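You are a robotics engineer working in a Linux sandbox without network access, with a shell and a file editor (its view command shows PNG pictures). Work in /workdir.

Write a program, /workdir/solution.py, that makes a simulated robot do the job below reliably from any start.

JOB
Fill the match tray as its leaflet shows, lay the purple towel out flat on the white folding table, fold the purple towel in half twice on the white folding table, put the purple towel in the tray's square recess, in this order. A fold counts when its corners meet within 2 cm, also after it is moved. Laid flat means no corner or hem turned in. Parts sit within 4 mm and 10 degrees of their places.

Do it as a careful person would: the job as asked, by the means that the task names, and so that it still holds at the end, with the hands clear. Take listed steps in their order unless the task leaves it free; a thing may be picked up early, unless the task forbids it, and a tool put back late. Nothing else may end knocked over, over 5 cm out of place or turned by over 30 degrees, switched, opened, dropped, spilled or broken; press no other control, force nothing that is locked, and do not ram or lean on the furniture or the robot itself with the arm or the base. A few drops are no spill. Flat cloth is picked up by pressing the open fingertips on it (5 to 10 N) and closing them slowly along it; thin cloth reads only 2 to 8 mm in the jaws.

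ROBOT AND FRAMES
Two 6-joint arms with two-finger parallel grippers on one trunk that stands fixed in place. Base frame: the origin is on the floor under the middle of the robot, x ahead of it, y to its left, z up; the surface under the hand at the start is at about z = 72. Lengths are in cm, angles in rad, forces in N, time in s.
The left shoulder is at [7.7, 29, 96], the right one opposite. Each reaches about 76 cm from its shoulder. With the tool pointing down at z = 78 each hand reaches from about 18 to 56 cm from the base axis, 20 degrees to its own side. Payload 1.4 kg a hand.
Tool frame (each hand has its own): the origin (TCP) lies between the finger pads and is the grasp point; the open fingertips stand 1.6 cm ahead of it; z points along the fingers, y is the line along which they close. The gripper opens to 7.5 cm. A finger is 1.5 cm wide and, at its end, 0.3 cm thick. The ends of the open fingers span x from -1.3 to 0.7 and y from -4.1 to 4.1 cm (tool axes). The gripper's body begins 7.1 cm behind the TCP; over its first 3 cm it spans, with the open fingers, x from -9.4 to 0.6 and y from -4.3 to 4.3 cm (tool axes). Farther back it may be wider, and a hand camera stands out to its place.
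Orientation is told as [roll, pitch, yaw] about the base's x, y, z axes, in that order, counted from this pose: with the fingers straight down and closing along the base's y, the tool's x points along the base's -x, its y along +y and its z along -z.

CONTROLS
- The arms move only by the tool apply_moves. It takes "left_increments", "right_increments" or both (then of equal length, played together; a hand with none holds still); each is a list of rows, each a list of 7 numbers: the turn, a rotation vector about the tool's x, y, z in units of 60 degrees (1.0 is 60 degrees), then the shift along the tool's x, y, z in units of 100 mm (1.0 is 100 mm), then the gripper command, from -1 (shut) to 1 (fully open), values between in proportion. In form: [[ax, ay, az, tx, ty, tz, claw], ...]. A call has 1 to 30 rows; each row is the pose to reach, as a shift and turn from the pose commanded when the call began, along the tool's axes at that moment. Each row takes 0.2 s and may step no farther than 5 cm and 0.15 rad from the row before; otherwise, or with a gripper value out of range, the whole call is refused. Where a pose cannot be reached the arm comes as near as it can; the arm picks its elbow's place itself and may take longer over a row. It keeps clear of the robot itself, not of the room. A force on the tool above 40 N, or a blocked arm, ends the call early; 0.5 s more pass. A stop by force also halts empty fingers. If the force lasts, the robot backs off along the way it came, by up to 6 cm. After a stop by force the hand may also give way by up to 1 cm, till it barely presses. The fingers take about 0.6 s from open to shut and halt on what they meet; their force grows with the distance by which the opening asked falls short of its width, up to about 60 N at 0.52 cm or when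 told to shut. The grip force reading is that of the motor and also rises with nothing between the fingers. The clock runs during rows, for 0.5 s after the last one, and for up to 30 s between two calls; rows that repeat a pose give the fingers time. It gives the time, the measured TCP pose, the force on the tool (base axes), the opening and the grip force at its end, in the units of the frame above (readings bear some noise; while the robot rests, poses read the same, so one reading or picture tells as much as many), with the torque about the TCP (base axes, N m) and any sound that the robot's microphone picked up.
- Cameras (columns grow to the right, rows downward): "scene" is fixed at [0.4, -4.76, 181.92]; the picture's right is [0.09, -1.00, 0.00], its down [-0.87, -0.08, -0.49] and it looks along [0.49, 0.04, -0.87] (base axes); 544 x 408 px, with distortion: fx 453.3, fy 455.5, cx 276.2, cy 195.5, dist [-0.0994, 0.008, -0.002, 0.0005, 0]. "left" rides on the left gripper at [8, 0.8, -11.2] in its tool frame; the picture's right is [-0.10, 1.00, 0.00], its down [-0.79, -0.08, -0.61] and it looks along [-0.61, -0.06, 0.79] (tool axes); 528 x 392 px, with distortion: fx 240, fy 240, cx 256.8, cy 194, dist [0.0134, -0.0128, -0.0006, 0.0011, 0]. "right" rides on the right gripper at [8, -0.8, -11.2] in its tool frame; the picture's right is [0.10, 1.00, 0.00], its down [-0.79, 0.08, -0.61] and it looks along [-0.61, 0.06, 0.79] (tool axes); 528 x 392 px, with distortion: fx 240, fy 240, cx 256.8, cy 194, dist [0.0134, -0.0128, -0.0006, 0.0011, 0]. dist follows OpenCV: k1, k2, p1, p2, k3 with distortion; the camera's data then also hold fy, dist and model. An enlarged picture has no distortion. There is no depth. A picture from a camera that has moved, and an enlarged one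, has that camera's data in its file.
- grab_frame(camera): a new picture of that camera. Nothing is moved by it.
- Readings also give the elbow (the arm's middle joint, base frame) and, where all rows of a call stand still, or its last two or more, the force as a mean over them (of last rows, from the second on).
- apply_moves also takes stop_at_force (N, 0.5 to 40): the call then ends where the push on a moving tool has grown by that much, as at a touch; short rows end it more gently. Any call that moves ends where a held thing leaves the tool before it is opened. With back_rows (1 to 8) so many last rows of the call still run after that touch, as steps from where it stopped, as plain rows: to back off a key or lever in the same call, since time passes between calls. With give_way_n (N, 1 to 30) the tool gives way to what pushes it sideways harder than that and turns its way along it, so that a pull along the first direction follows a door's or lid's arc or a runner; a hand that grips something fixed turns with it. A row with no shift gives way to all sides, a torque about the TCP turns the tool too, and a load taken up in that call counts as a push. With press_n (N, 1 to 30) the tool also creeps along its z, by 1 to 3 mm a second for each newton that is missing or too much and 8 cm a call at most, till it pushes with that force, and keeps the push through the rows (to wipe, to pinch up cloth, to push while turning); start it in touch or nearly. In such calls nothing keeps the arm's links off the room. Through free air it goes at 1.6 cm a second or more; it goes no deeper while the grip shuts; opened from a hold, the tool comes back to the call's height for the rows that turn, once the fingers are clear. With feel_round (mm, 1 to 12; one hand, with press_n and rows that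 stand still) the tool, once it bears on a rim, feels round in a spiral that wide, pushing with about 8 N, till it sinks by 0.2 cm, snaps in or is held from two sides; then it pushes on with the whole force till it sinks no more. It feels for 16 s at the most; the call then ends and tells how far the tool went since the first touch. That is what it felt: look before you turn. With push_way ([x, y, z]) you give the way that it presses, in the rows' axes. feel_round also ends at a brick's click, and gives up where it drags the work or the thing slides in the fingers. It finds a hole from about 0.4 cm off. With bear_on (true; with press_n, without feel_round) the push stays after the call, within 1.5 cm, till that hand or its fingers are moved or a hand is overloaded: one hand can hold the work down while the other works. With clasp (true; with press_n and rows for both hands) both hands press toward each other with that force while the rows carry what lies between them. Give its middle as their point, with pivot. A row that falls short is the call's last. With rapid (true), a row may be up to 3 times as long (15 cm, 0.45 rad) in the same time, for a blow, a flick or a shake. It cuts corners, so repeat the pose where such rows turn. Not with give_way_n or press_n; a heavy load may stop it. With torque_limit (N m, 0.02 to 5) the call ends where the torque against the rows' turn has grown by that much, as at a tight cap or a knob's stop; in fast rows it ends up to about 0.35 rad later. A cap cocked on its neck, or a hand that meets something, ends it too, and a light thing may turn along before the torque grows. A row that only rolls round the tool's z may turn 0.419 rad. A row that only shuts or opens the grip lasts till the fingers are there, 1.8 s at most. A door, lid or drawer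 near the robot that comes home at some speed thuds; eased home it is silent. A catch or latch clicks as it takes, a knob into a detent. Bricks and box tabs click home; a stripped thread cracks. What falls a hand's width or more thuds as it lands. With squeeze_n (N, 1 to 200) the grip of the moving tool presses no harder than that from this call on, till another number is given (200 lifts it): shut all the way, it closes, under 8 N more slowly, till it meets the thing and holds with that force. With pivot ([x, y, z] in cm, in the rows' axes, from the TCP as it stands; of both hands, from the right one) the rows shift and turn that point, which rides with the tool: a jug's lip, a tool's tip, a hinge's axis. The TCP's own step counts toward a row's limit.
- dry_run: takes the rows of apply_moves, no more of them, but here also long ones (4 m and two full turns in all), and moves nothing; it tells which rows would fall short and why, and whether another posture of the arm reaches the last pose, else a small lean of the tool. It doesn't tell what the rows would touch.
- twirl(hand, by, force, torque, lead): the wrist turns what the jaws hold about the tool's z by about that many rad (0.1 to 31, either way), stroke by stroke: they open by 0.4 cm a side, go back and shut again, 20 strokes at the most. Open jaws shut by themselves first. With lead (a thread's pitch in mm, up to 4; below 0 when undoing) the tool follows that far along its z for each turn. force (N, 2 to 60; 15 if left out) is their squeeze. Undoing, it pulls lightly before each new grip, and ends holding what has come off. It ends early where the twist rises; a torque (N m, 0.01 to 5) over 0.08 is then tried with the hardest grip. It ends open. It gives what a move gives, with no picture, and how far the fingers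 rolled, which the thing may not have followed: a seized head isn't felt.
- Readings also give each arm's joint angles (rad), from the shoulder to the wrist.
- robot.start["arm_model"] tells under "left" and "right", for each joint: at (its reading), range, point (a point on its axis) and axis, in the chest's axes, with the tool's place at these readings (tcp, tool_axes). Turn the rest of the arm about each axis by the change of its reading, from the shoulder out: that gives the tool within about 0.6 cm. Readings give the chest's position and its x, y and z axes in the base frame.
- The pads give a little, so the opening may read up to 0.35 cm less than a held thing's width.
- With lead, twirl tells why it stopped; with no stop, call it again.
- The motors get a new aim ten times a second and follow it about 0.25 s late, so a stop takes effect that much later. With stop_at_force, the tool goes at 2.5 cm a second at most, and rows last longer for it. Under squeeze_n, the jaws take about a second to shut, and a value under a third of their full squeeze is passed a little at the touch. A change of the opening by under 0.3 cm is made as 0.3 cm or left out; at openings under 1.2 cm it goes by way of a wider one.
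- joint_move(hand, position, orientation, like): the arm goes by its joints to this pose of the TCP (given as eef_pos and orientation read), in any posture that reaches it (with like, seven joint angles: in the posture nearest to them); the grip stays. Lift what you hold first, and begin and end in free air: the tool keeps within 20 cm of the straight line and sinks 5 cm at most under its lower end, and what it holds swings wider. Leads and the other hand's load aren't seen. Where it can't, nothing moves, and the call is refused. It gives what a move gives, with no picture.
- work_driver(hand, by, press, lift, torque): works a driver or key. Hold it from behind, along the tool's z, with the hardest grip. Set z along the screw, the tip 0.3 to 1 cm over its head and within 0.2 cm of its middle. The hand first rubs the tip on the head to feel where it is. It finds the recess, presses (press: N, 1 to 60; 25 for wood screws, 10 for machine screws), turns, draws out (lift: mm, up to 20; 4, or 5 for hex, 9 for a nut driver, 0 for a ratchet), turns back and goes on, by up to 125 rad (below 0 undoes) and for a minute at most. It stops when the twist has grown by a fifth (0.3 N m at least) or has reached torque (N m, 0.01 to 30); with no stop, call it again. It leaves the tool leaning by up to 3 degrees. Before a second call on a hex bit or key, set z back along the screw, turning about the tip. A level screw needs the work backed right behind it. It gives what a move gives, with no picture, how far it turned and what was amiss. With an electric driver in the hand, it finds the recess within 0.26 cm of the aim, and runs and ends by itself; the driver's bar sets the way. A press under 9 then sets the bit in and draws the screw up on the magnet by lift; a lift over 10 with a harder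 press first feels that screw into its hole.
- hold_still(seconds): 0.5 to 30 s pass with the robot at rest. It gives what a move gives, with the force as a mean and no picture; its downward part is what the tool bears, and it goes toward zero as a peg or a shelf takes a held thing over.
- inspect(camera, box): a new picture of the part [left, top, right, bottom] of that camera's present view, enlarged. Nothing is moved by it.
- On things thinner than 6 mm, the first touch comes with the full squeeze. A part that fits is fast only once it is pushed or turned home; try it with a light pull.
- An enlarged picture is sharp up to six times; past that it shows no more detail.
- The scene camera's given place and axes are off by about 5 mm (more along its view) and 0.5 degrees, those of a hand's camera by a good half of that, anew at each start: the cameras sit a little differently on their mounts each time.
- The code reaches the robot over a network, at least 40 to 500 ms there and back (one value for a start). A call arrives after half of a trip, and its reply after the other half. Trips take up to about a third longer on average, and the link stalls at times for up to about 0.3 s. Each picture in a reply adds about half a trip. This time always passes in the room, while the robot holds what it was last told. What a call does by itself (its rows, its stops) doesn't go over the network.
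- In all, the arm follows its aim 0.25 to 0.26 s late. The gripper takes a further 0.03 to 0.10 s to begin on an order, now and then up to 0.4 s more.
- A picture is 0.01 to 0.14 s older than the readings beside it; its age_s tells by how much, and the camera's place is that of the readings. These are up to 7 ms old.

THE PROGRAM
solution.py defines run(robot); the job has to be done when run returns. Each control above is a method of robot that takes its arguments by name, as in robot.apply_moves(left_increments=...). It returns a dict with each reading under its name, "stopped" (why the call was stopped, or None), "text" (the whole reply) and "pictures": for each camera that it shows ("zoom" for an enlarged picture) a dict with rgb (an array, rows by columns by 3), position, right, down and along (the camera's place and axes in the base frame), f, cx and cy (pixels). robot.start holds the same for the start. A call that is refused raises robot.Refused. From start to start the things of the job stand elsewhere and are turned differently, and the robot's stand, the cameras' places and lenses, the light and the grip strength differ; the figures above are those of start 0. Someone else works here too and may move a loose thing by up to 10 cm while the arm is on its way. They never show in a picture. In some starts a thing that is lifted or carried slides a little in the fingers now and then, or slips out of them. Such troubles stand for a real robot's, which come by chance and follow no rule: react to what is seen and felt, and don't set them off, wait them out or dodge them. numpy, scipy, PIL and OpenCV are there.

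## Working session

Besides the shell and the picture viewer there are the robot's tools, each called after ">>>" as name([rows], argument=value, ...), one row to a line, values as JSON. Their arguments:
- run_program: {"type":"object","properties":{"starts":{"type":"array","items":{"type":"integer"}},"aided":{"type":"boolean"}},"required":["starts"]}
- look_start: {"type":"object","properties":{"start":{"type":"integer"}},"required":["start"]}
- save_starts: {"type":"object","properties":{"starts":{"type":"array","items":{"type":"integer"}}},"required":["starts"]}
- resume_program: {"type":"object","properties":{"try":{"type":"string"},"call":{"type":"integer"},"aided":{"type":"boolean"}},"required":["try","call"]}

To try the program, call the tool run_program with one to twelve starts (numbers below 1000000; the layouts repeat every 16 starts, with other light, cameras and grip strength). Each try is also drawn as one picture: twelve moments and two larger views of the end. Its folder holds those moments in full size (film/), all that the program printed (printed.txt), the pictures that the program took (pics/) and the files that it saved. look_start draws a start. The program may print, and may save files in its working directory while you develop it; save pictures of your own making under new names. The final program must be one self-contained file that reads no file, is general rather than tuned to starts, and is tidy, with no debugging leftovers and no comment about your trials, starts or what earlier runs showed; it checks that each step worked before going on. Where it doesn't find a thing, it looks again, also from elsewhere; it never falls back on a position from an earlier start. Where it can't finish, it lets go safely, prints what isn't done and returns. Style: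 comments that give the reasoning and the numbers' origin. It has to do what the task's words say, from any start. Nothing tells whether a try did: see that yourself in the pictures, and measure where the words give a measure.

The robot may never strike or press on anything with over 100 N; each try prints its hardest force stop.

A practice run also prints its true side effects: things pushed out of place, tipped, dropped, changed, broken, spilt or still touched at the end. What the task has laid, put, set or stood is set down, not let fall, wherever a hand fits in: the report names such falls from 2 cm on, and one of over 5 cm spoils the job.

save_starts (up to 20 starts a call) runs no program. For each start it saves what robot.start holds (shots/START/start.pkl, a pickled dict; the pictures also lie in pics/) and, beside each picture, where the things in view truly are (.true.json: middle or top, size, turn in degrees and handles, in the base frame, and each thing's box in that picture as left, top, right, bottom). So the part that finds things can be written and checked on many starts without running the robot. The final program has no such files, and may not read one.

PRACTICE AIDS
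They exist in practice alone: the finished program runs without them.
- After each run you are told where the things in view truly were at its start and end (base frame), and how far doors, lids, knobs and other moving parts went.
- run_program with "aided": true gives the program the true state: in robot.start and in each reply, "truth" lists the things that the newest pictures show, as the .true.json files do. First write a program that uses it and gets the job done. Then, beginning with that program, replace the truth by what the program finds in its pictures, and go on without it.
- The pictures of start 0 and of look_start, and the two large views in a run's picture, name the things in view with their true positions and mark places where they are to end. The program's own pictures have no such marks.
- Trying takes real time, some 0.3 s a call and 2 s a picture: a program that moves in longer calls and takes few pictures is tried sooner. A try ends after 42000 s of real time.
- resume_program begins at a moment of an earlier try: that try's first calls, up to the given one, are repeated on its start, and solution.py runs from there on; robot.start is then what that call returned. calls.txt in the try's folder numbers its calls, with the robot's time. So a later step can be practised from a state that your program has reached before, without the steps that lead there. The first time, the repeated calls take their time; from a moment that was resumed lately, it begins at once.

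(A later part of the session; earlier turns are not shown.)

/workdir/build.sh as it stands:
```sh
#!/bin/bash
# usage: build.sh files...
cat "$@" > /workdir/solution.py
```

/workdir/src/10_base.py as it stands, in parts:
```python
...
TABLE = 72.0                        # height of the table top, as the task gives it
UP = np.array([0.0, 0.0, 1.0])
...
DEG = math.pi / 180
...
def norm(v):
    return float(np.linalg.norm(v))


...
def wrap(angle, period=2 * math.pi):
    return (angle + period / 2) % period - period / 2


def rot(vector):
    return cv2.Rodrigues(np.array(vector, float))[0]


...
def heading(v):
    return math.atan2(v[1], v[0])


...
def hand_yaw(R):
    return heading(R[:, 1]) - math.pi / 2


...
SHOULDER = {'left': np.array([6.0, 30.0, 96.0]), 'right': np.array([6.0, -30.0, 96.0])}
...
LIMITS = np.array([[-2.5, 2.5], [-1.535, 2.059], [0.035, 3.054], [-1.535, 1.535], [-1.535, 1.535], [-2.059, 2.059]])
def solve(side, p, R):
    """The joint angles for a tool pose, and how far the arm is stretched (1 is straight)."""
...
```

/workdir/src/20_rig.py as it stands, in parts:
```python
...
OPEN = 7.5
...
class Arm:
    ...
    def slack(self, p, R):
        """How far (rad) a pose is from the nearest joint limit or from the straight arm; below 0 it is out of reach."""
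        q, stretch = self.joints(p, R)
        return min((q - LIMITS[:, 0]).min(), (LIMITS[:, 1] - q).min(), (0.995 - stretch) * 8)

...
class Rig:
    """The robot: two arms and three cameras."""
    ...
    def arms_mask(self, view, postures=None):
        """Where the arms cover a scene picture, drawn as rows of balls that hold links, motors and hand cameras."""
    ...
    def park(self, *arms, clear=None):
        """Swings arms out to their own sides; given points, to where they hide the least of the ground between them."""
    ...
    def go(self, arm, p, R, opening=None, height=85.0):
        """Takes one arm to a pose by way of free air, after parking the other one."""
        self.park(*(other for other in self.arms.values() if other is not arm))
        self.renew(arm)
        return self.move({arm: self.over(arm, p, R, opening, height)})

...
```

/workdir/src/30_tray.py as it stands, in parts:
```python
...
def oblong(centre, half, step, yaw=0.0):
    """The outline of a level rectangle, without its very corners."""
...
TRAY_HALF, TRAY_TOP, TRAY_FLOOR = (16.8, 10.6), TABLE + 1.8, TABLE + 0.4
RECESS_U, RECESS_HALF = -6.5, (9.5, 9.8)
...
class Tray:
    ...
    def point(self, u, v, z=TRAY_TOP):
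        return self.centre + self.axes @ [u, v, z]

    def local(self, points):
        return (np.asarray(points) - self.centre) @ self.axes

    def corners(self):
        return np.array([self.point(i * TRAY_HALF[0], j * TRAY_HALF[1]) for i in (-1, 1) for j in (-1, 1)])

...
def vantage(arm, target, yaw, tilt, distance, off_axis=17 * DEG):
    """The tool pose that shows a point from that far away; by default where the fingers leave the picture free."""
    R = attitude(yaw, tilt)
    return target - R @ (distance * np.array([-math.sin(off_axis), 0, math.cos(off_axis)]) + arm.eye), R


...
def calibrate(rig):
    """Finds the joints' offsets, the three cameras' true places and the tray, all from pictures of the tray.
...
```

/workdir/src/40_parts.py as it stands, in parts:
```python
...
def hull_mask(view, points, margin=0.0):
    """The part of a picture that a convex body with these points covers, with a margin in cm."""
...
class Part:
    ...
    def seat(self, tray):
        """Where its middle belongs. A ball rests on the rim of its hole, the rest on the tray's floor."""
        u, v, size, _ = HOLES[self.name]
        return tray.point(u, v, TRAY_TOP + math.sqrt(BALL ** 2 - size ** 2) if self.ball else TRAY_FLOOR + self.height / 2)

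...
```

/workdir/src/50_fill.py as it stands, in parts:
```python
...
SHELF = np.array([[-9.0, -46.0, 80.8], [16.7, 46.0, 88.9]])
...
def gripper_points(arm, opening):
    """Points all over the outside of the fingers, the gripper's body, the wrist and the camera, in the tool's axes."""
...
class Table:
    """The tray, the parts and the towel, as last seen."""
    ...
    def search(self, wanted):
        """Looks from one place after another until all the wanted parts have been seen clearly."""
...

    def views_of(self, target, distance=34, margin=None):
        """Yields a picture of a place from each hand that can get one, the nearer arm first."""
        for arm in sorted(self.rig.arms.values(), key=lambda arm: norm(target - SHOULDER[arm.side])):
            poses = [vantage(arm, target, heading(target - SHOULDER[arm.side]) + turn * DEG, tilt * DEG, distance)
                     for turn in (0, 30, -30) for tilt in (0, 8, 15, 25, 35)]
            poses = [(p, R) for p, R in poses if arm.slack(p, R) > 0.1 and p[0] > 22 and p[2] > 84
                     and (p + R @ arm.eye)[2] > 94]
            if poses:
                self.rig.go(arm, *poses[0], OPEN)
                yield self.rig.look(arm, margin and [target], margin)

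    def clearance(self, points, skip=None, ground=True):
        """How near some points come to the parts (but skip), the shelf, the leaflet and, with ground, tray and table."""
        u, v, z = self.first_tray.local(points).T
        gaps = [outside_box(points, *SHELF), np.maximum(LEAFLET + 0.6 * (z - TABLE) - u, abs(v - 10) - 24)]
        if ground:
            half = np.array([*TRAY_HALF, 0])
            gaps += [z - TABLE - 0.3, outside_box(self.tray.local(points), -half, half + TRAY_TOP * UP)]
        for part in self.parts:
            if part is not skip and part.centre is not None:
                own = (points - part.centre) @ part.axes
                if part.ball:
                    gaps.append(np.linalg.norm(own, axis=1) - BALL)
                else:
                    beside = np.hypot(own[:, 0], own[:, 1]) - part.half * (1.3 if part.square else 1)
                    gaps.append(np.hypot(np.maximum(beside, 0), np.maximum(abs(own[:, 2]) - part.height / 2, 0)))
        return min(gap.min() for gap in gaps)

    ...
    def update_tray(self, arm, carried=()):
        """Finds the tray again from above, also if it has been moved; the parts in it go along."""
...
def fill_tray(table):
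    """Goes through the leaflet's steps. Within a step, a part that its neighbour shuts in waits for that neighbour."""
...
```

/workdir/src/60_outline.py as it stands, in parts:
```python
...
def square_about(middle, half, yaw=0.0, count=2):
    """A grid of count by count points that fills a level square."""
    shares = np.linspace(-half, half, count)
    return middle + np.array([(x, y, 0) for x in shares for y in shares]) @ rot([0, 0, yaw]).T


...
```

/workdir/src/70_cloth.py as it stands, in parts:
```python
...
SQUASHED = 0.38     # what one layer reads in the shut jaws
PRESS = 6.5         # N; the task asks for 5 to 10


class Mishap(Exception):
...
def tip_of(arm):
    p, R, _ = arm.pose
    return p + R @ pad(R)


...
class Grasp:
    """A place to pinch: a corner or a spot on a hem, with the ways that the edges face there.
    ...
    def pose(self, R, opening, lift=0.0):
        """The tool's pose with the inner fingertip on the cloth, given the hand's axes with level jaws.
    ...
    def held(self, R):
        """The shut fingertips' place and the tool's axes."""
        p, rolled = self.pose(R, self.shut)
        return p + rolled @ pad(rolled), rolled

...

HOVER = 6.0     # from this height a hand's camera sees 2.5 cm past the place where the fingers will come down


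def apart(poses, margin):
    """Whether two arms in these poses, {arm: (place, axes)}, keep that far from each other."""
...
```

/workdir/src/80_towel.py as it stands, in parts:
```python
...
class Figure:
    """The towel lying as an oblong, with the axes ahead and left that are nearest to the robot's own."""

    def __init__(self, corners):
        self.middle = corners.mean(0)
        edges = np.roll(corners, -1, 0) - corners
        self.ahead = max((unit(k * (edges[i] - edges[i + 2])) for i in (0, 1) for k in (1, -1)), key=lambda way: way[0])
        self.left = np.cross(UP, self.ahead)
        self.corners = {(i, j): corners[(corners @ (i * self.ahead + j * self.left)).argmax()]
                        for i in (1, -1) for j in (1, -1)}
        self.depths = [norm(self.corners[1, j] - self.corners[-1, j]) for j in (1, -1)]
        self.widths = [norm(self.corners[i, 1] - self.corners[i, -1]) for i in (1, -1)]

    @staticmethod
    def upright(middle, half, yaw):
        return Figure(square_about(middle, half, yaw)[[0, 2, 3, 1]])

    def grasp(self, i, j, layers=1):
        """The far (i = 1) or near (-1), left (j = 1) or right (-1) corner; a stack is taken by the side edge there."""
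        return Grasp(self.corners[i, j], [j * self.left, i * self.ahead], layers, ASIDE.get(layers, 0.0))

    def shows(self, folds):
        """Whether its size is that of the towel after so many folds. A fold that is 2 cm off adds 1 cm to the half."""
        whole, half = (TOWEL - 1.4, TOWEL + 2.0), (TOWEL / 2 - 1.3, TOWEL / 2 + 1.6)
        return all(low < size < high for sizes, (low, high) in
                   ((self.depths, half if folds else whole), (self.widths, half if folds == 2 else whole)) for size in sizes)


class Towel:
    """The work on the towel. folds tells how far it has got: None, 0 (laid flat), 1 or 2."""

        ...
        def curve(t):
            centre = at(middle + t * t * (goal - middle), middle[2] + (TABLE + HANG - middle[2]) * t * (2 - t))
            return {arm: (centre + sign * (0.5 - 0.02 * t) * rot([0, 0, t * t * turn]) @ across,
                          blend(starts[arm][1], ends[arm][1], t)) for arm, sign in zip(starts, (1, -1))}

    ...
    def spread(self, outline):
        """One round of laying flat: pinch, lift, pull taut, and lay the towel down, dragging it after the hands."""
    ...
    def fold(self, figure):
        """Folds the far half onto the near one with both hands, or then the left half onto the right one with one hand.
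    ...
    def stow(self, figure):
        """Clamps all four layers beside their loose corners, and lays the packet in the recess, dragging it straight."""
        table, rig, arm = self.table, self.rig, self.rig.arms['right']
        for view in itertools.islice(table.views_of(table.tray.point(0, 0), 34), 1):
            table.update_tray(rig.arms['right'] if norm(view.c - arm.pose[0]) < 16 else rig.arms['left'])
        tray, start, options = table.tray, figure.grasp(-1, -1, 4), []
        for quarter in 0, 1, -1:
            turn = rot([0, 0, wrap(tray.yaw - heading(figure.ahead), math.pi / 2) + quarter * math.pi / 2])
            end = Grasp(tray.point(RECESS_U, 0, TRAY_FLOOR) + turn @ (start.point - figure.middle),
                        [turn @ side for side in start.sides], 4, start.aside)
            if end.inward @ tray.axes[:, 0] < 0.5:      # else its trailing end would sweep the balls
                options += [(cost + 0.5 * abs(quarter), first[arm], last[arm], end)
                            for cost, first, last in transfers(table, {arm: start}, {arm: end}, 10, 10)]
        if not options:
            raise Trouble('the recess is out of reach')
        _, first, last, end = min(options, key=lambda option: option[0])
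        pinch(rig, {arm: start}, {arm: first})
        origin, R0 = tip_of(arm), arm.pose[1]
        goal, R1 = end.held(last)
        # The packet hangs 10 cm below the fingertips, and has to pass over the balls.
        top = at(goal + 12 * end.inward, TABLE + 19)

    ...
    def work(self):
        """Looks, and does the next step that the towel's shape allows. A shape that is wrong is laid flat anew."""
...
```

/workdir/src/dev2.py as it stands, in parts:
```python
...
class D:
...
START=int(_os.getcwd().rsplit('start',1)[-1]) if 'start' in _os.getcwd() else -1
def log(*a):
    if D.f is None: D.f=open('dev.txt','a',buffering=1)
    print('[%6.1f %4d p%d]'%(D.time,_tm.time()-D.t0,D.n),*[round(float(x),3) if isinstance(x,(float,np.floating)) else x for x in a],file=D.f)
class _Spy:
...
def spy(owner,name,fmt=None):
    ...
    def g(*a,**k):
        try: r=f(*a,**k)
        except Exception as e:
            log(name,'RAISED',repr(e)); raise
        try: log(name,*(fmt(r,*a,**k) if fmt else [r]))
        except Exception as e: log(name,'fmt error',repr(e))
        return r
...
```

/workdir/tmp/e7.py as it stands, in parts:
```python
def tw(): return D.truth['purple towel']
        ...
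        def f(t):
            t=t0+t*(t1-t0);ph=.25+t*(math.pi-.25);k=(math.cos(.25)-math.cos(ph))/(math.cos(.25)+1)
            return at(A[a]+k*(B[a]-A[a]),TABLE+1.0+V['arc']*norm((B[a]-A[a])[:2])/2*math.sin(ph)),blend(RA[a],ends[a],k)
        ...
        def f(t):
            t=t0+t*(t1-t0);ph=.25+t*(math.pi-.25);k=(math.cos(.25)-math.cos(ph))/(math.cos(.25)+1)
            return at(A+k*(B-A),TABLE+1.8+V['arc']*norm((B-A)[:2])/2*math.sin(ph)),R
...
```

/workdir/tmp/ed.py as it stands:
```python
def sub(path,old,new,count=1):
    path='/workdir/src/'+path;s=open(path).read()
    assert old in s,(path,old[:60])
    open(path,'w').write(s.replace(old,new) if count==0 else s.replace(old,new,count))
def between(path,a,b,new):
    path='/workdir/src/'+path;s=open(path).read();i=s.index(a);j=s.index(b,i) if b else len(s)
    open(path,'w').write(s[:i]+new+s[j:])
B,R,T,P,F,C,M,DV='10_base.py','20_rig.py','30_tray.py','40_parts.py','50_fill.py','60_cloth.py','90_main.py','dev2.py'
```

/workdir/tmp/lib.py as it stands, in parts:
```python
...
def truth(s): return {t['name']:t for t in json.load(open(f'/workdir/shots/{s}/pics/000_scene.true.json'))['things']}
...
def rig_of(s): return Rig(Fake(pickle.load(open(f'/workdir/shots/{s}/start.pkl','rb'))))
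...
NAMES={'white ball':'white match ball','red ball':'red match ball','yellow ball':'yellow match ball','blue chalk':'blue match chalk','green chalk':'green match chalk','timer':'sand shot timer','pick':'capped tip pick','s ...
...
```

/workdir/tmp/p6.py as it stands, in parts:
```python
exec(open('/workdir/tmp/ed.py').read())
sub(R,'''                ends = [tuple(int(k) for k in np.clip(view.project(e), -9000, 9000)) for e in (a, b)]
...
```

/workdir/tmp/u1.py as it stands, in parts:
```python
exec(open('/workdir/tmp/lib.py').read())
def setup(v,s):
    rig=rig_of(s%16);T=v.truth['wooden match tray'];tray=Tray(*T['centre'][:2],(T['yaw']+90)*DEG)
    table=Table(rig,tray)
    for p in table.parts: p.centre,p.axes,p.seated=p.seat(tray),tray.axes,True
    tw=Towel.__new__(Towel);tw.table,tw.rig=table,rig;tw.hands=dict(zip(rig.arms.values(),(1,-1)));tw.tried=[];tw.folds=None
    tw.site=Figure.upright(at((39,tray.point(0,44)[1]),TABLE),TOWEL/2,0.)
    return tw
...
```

```bash
cd /workdir && cat > tmp/mock.py <<'E'
# kinematic dry run of the cloth stages on every layout
exec(open('/workdir/tmp/lib.py').read())
class M: stage='';worst={}
def play(self,tracks,touching,options):
    n=len(next(iter(tracks.values())))
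    for i in range(n):
        poses={}
        for arm,t in tracks.items():
            p,R,o=t[i];q,st=solve(arm.side,p,R)
            w=M.worst.setdefault(M.stage,[9,9,9]);w[0]=min(w[0],(q-LIMITS[:,0]).min(),(LIMITS[:,1]-q).min())
            body=gripper_points(arm,3.0);w[1]=min(w[1],M.table.clearance(p+body@R.T,None,False))
            poses[arm]=p,R
        for arm in self.arms.values(): poses.setdefault(arm,arm.pose[:2])
        w[2]=min(w[2],next((m for m in (3,2,1.3,.7,0) if apart(poses,m)),-1))
    for arm,t in tracks.items():
        arm.command,arm.opening=t[-1][:2],t[-1][2];arm.read=solve(arm.side,*arm.command)[0];arm.gap=max(.4,arm.opening)
Rig.play=play;Rig.renew=lambda s,a:None
def look(self,arm=None,*a,**k):
    v=copy.copy(self.scene);v.hidden=np.zeros_like(v.hidden)
    # paint the loose parts and the arms out
    if not hasattr(self,'clean'):
        rgb=v.rgb.copy();m=self.arms_mask(v,{a:a.first_read for a in self.arms.values()})
        m&=hull_mask(v,np.array([M.table.tray.point(u,w,TABLE) for u in(-19,40) for w in(12,72)]))
        m&=1-hull_mask(v,np.array(list(itertools.product(*SHELF.T))))
        for p in M.table.parts: m|=hull_mask(v,square_about(np.array(M.T[NAMES[p.name]]['centre'],float),p.half*1.6+1),1.5) if NAMES[p.name] in M.T else 0
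        rgb[m>0]=1;self.clean=rgb
    v.rgb=self.clean;v.smooth=cv2.GaussianBlur(v.rgb,(0,0),.7);v.hsv=cv2.cvtColor(v.smooth,cv2.COLOR_RGB2HSV);return v
Rig.look=look
Grasp.found_by=lambda s,*a:s
Table.update_tray=lambda *a:None
_t=transfers
def transfers(*a,**k):
    r=_t(*a,**k)
    if r and M.stage!='spread': M.info.append(M.stage[-1]+str([(round(hand_yaw(R)/DEG),round(math.asin(-R[2,0])/DEG)) for R in [*r[0][1].values(),*r[0][2].values()]]).replace(' ',''))
    return r
for s in eval(sys.argv[1]):
    rig=rig_of(s);M.T=T=truth(s);t=T['wooden match tray'];tray=Tray(*t['centre'][:2],(t['yaw']+90)*DEG)
    M.table=table=Table(rig,tray);M.worst={};M.info=[]
    for a in rig.arms.values(): a.band*=0
    for p in table.parts: p.centre,p.axes,p.seated=p.seat(tray),tray.axes,True
    M.stage='site';t0=time.time();tw=Towel(table);S=tw.site
    out=[]
    try:
        M.stage='spread';tw.middle=S.middle;hold=[S.grasp(1,1),S.grasp(1,-1)];tw.holds_for=lambda o:[hold];tw.spread(None)
        rig.park(*tw.hands);M.stage='fold1';tw.folds=0;out.append(tw.fold(S))
        c=S.corners;mid={j:(c[1,j]+c[-1,j])/2 for j in(1,-1)};H=Figure(np.array([c[-1,-1],mid[-1],mid[1],c[-1,1]]))
        rig.park(*tw.hands);M.stage='fold2';tw.folds=1;out.append(tw.fold(H))
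        Q=Figure(np.array([c[-1,-1],mid[-1],S.middle,(c[-1,-1]+c[-1,1])/2]));rig.park(*tw.hands);M.stage='stow';tw.stow(Q)
    except Trouble as e: out.append(e)
    print(s,'tray',tray.centre[:2],round(tray.yaw/DEG),'site',S.middle[:2],round(heading(S.ahead)/DEG),out,' '.join(M.info),'%.0fs'%(time.time()-t0))
    print('      ',{k:np.round(w,2).tolist() for k,w in M.worst.items()})
E
python3 tmp/mock.py "[0,1,3,4,5,6,7,8,9,10,11,12,13,14,15,2]"
```

```text
0 tray [ 39.5 -29.9] 0 site [40. 11.] 0 [True, True] 1[(-45,10),(45,18),(-135,10),(-225,10)] 2[(0,10),(0,10)] w[(0,10),(0,10)] 3s
       {'site': [0.16, 9.0, 3.0], 'spread': [0.21, 7.38, 3.0], 'fold1': [0.05, 3.96, 3.0], 'fold2': [0.32, 0.77, 3.0], 'stow': [0.27, 0.57, 3.0]}
1 tray [ 39.5 -34.9] 0 site [44.  8.] -8 [True, True] 1[(-53,18),(37,18),(-133,10),(-233,10)] 2[(-8,10),(-8,10)] w[(-8,10),(0,10)] 3s
       {'site': [0.24, 9.0, 3.0], 'spread': [0.34, 8.72, 3.0], 'fold1': [0.09, 7.8, 3.0], 'fold2': [0.31, 3.92, 3.0], 'stow': [0.27, 1.59, 3.0]}
3 tray [ 34.5 -19.9] 0 site [42. 27.] -16 [True, True, Trouble('the recess is out of reach')] 1[(-241,10),(29,37),(29,10),(-241,18)] 2[(-16,10),(-16,2)] 3s
       {'site': [0.12, 8.96, 3.0], 'spread': [0.14, 4.41, 3.0], 'fold1': [0.07, 5.71, 3.0], 'fold2': [0.42, 2.0, 3.0], 'stow': [0.31, 9.0, 3.0]}
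4 tray [ 39.5 -29.9] 0 site [40. 22.] 0 [True, True] 1[(-45,10),(45,37),(-105,10),(-225,10)] 2[(0,10),(0,10)] w[(0,10),(0,10)] 3s
       {'site': [0.15, 9.0, 3.0], 'spread': [0.14, 7.3, 3.0], 'fold1': [0.16, 4.96, 3.0], 'fold2': [0.42, 0.91, 3.0], 'stow': [0.27, 0.56, 3.0]}
5 tray [ 34.5 -34.9] 0 site [40. -7.] 0 [True, False] 1[(-45,18),(45,10),(-135,10),(-225,10)] w[(10,10),(20,-7)] 3s
       {'site': [0.08, 8.32, 3.0], 'spread': [0.25, 1.64, 3.0], 'fold1': [0.15, 1.64, 3.0], 'stow': [0.17, 0.04, 3.0]}
6 tray [ 39.5 -29.9] 0 site [43. 25.] -16 [True, True] 1[(-241,10),(29,31),(29,10),(-241,18)] 2[(-16,10),(-16,10)] w[(-16,2),(0,10)] 3s
       {'site': [0.08, 9.0, 3.0], 'spread': [0.12, 6.35, 3.0], 'fold1': [0.06, 6.71, 3.0], 'fold2': [0.42, 1.65, 3.0], 'stow': [0.27, 0.41, 3.0]}
7 tray [ 34.5 -34.9] 0 site [40.  5.] 0 [True, True, Trouble('the recess is out of reach')] 1[(-45,10),(45,10),(-135,10),(-225,10)] 2[(0,10),(0,10)] 3s
       {'site': [0.24, 8.98, 3.0], 'spread': [0.25, 5.65, 3.0], 'fold1': [0.25, 3.96, 3.0], 'fold2': [0.09, 0.66, 3.0], 'stow': [0.32, 8.88, 3.0]}
8 tray [ 34.5 -34.9] 0 site [40. -8.] 0 [True, False] 1[(-45,18),(45,10),(-135,10),(-225,10)] w[(10,10),(20,-7)] 3s
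       {'site': [0.19, 8.32, 3.0], 'spread': [0.24, 1.44, 3.0], 'fold1': [0.12, 1.6, 3.0], 'stow': [0.17, -0.65, 3.0]}
9 tray [ 39.5 -29.9] 0 site [40. -1.] 0 [True, True] 1[(-45,10),(45,10),(-135,10),(-225,10)] 2[(-160,-7),(-180,-7)] w[(0,10),(0,10)] 3s
       {'site': [0.08, 9.0, 3.0], 'spread': [0.32, 1.77, 3.0], 'fold1': [0.33, 1.77, 3.0], 'fold2': [0.03, 1.13, 3.0], 'stow': [0.27, 0.83, 3.0]}
10 tray [ 39.5 -29.9] 0 site [40. 11.] 0 [True, True] 1[(-45,10),(45,18),(-135,10),(-225,10)] 2[(0,10),(0,10)] w[(0,10),(0,10)] 3s
       {'site': [0.25, 9.0, 3.0], 'spread': [0.21, 7.38, 3.0], 'fold1': [0.05, 3.96, 3.0], 'fold2': [0.32, 0.77, 3.0], 'stow': [0.27, 0.57, 3.0]}
11 tray [ 34.5 -19.9] 0 site [40.  8.] 0 [True, True] 1[(-45,10),(45,18),(-135,10),(-225,10)] 2[(0,10),(0,10)] w[(10,10),(20,-7)] 3s
       {'site': [0.12, 8.96, 3.0], 'spread': [0.24, -0.35, 3.0], 'fold1': [0.15, -0.35, 3.0], 'fold2': [0.22, 0.71, 3.0], 'stow': [0.31, -0.36, 3.0]}
12 tray [ 34.5 -39.9] 0 site [40.  3.] 0 [True, True] 1[(-45,10),(45,10),(-135,10),(-225,10)] 2[(0,10),(0,10)] w[(0,10),(0,10)] 3s
       {'site': [0.24, 9.0, 3.0], 'spread': [0.27, 5.76, 3.0], 'fold1': [0.27, 3.96, 3.0], 'fold2': [0.03, 0.63, 3.0], 'stow': [0.31, 0.0, 3.0]}
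13 tray [ 39.5 -29.9] 0 site [42. -1.] 0 [True, True] 1[(-45,18),(45,10),(-135,10),(-225,10)] 2[(0,10),(-20,18)] w[(0,10),(0,10)] 3s
       {'site': [0.25, 9.0, 3.0], 'spread': [0.22, 1.13, 3.0], 'fold1': [0.22, 1.13, 3.0], 'fold2': [0.19, 1.23, 3.0], 'stow': [0.27, 1.59, 3.0]}
14 tray [ 39.5 -29.9] 0 site [40. 20.] 0 [True, True] 1[(-45,10),(45,31),(-105,10),(-225,10)] 2[(0,10),(0,10)] w[(0,10),(0,10)] 3s
       {'site': [0.1, 9.0, 3.0], 'spread': [0.14, 8.59, 3.0], 'fold1': [0.25, 4.96, 3.0], 'fold2': [0.42, 0.89, 3.0], 'stow': [0.27, 0.55, 3.0]}
15 tray [ 39.5 -34.9] 0 site [41. 18.] -8 [True, True] 1[(-53,10),(37,25),(-113,10),(-233,10)] 2[(-8,10),(-8,2)] w[(-8,2),(0,10)] 3s
       {'site': [0.06, 9.0, 3.0], 'spread': [0.17, 8.37, 3.0], 'fold1': [0.13, 4.8, 3.0], 'fold2': [0.42, 2.38, 3.0], 'stow': [0.27, 0.59, 3.0]}
2 tray [59.7  3.2] 45 site [40. -9.] 0 [True, False] 1[(-45,18),(45,10),(-135,10),(-225,10)] w[(0,10),(45,37)] 3s
       {'site': [0.07, 8.31, 3.0], 'spread': [0.23, 4.57, 3.0], 'fold1': [0.08, 3.96, 3.0], 'stow': [0.42, 1.1, 3.0]}
```

```bash
cd /workdir && python3 - <<'E'
exec(open('/workdir/tmp/ed.py').read())
W='80_towel.py';C='70_cloth.py'
between(W,"        for view in itertools.islice(table.views_of(table.tray.point(0, 0), 34), 1):","        if not options:",'''        rig.go(arm, *table.lookout(arm, table.tray.point(0, 0), 34), OPEN)
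        table.update_tray(arm)
        tray, start, options = table.tray, figure.grasp(-1, -1, 4), []
        turn = rot([0, 0, wrap(tray.yaw - heading(figure.ahead), math.pi / 2)])
        # The recess leaves 3 cm all round the packet. Some of that is given up to keep the hand off the shelf.
        for shift in 0.0, 0.8, 1.5, 2.0:
            end = Grasp(tray.point(RECESS_U + shift, -0.5, TRAY_FLOOR) + turn @ (start.point - figure.middle),
                        [turn @ side for side in start.sides], 4, start.aside)
            options += [(cost + 0.3 * shift, first[arm], last[arm], end)
                        for cost, first, last in transfers(table, {arm: start}, {arm: end}, 10, 10)]
''')
between(F,"    def views_of(self","    def clearance",'''    @staticmethod
    def lookout(arm, target, distance):
        """The pose, as upright as the arm allows, from which a hand's camera shows a place; or None."""
        poses = (vantage(arm, target, heading(target - SHOULDER[arm.side]) + turn * DEG, tilt * DEG, distance)
                 for turn in (0, 30, -30) for tilt in (0, 8, 15, 25, 35))
        return next(((p, R) for p, R in poses if arm.slack(p, R) > 0.1 and p[0] > 22 and p[2] > 84
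                     and (p + R @ arm.eye)[2] > 94), None)

    def views_of(self, target, distance=34, margin=None):
        """Yields a picture of a place from each hand that can get one, the nearer arm first."""
        for arm in sorted(self.rig.arms.values(), key=lambda arm: norm(target - SHOULDER[arm.side])):
            pose = self.lookout(arm, target, distance)
            if pose:
                self.rig.go(arm, *pose, OPEN)
                yield self.rig.look(arm, margin and [target], margin)

''')
sub(W,'''        rig.go(arm, *table.lookout(arm, table.tray.point(0, 0), 34), OPEN)
        table.update_tray(arm)
''','''        pose = table.lookout(arm, table.tray.point(0, 0), 34)
        if pose:
            rig.go(arm, *pose, OPEN)
            table.update_tray(arm)
''')
sub(C,'''

HOVER = 6.0     # from this height a hand's camera sees 2.5 cm past the place where the fingers will come down
''','')
sub(C,"PRESS = 6.5         # N; the task asks for 5 to 10\n","PRESS = 6.5         # N; the task asks for 5 to 10\nHOVER = 6.0         # from this height a hand's camera sees 2.5 cm past the place where the fingers will come down\n")
E
cat > tmp/hooks.py <<'E'

def tw(): return D.truth.get('purple towel',{})
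def own(): return np.array(tw().get('own_corners',np.zeros((4,3))),float)
def tilt_of(R): return round(hand_yaw(R)/DEG),round(math.asin(-R[2,0])/DEG)
def spread4():
    o=own();return 'maxH %.2f max3 %.2f'%(max(norm((a-b)[:2]) for a in o for b in o),max(norm(a-b) for a in o for b in o))
def _see(r,s):
    c=r.oblong();f=c is not None and Figure(c);o=own()
    return ['folds',s.folds,'area %.0f seen %.2f miss %.2f wavy %.2f'%(r.area,r.seen.mean(),getattr(r,'missing',9),getattr(r,'wavy',9)),f and (np.array(f.depths),np.array(f.widths)),
            'err',f and np.array([np.linalg.norm((o-k)[:,:2],axis=1).min() for k in c]),'\n      TRUE open',tw().get('lies_open'),'top',tw().get('top_z'),o.tolist(),spread4()]
spy(Towel,'see',_see)
spy(Towel,'find_site',lambda r,s:[r.middle,heading(r.ahead)/DEG])
spy(Towel,'plan_spread',lambda r,s,h:[[(len(g.sides),g.point[:2]) for g in h],r and ['cost',round(float(r[0]),1),'way',r[5][0].round(1),[(a.side,tilt_of(r[2][a]),tilt_of(r[4][a])) for a in r[1]]]])
spy(Grasp,'found_by',lambda r,s,rig,arm:[arm.side,s.point,r and r.point-s.point,'to true',r and (lambda d:d[np.linalg.norm(d[:,:2],axis=1).argmin()])(own()-r.point)])
spy(G,'pinch',lambda r,rig,g,ax:[[(a.side,tilt_of(ax[a]),'gap',round(a.gap,2),'tip',tip_of(a),'off',tip_of(a)-r[a].held(ax[a])[0],'F',a.force) for a in r]])
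spy(G,'follow',lambda r,rig,curve,rows,start=0,end=1.:[rows,[(a.side[0],tip_of(a),'off',tip_of(a)-s[0],round(a.gap,2)) for a,s in curve(end).items()]])
spy(Towel,'fold');spy(Towel,'put_down');spy(Towel,'spread')
spy(Towel,'stowed',lambda r,s:[r,'END',s.table.tray.local(own()).round(1).tolist(),spread4(),'top',tw().get('top_z')])
_follow=follow
def follow(rig,curve,rows,start=0.,end=1.):
    _follow(rig,curve,rows,start,end)
    who=_sys._getframe(1).f_code.co_name
    if SHOTS and (who=='stow' or who=='fold' and end==1 or who=='spread' and rows in(18,26)):
        D.tag=who+' %d'%rows
        arms=list(curve(0))
        if who=='stow' or who=='fold': [rig.look(a,[tip_of(a)],8) for a in arms]
        if who!='fold' and rows>10: rig.look(None,[tip_of(a)-8*UP for a in arms],20)
        D.tag='';log('   own',own().tolist(),spread4())
SHOTS=True
E
cat > tmp/e8.py <<'E'

def run(robot):
    rig=Rig(robot)
    try:
        table=Table(rig,calibrate(rig))
        try:
            if START in CLOTH_ONLY: table.search(table.parts)
            else: fill_tray(table)
        except Trouble as e: log('FILL FAILED',e);print('fill:',e)
        towel=Towel(table)
        try: towel.work()
        finally:
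            rig.park(*rig.arms.values());rig.look(None,table.tray.corners(),4)
        print('ok',spread4())
    except Exception as e:
        log(_tb.format_exc()); print('error',repr(e))
CLOTH_ONLY=(20,28,21)
E
python3 tmp/mock.py "[3,7,12,0]" && ./build.sh src/[1-8]0_*.py src/dev2.py tmp/hooks.py tmp/e8.py && python3 -c "import solution"
```

```text
3 tray [ 34.5 -19.9] 0 site [42. 27.] -16 [True, True] 1[(-241,10),(29,37),(29,10),(-241,18)] 2[(-16,10),(-16,2)] w[(-16,2),(10,-7)] w[(-16,2),(0,-7)] w[(-16,2),(0,-7)] 3s
       {'site': [0.12, 8.96, 3.0], 'spread': [0.14, 4.41, 3.0], 'fold1': [0.07, 5.71, 3.0], 'fold2': [0.42, 2.0, 3.0], 'stow': [0.31, 0.0, 3.0]}
7 tray [ 34.5 -34.9] 0 site [40.  5.] 0 [True, True] 1[(-45,10),(45,10),(-135,10),(-225,10)] 2[(0,10),(0,10)] w[(0,10),(10,-7)] w[(0,10),(0,-7)] w[(0,10),(0,-7)] 3s
       {'site': [0.24, 8.98, 3.0], 'spread': [0.25, 5.65, 3.0], 'fold1': [0.25, 3.96, 3.0], 'fold2': [0.09, 0.66, 3.0], 'stow': [0.29, 0.66, 3.0]}
12 tray [ 34.5 -39.9] 0 site [40.  3.] 0 [True, True] 1[(-45,10),(45,10),(-135,10),(-225,10)] 2[(0,10),(0,10)] w[(0,10),(0,10)] w[(0,10),(0,10)] w[(0,10),(0,10)] w[(0,10),(0,10)] 3s
       {'site': [0.24, 9.0, 3.0], 'spread': [0.27, 5.76, 3.0], 'fold1': [0.27, 3.96, 3.0], 'fold2': [0.03, 0.63, 3.0], 'stow': [0.31, 0.0, 3.0]}
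0 tray [ 39.5 -29.9] 0 site [40. 11.] 0 [True, True] 1[(-45,10),(45,18),(-135,10),(-225,10)] 2[(0,10),(0,10)] w[(0,10),(0,10)] w[(0,10),(0,10)] w[(0,10),(0,10)] w[(0,10),(0,10)] 3s
       {'site': [0.16, 9.0, 3.0], 'spread': [0.21, 7.38, 3.0], 'fold1': [0.05, 3.96, 3.0], 'fold2': [0.32, 0.77, 3.0], 'stow': [0.27, 0.57, 3.0]}
```

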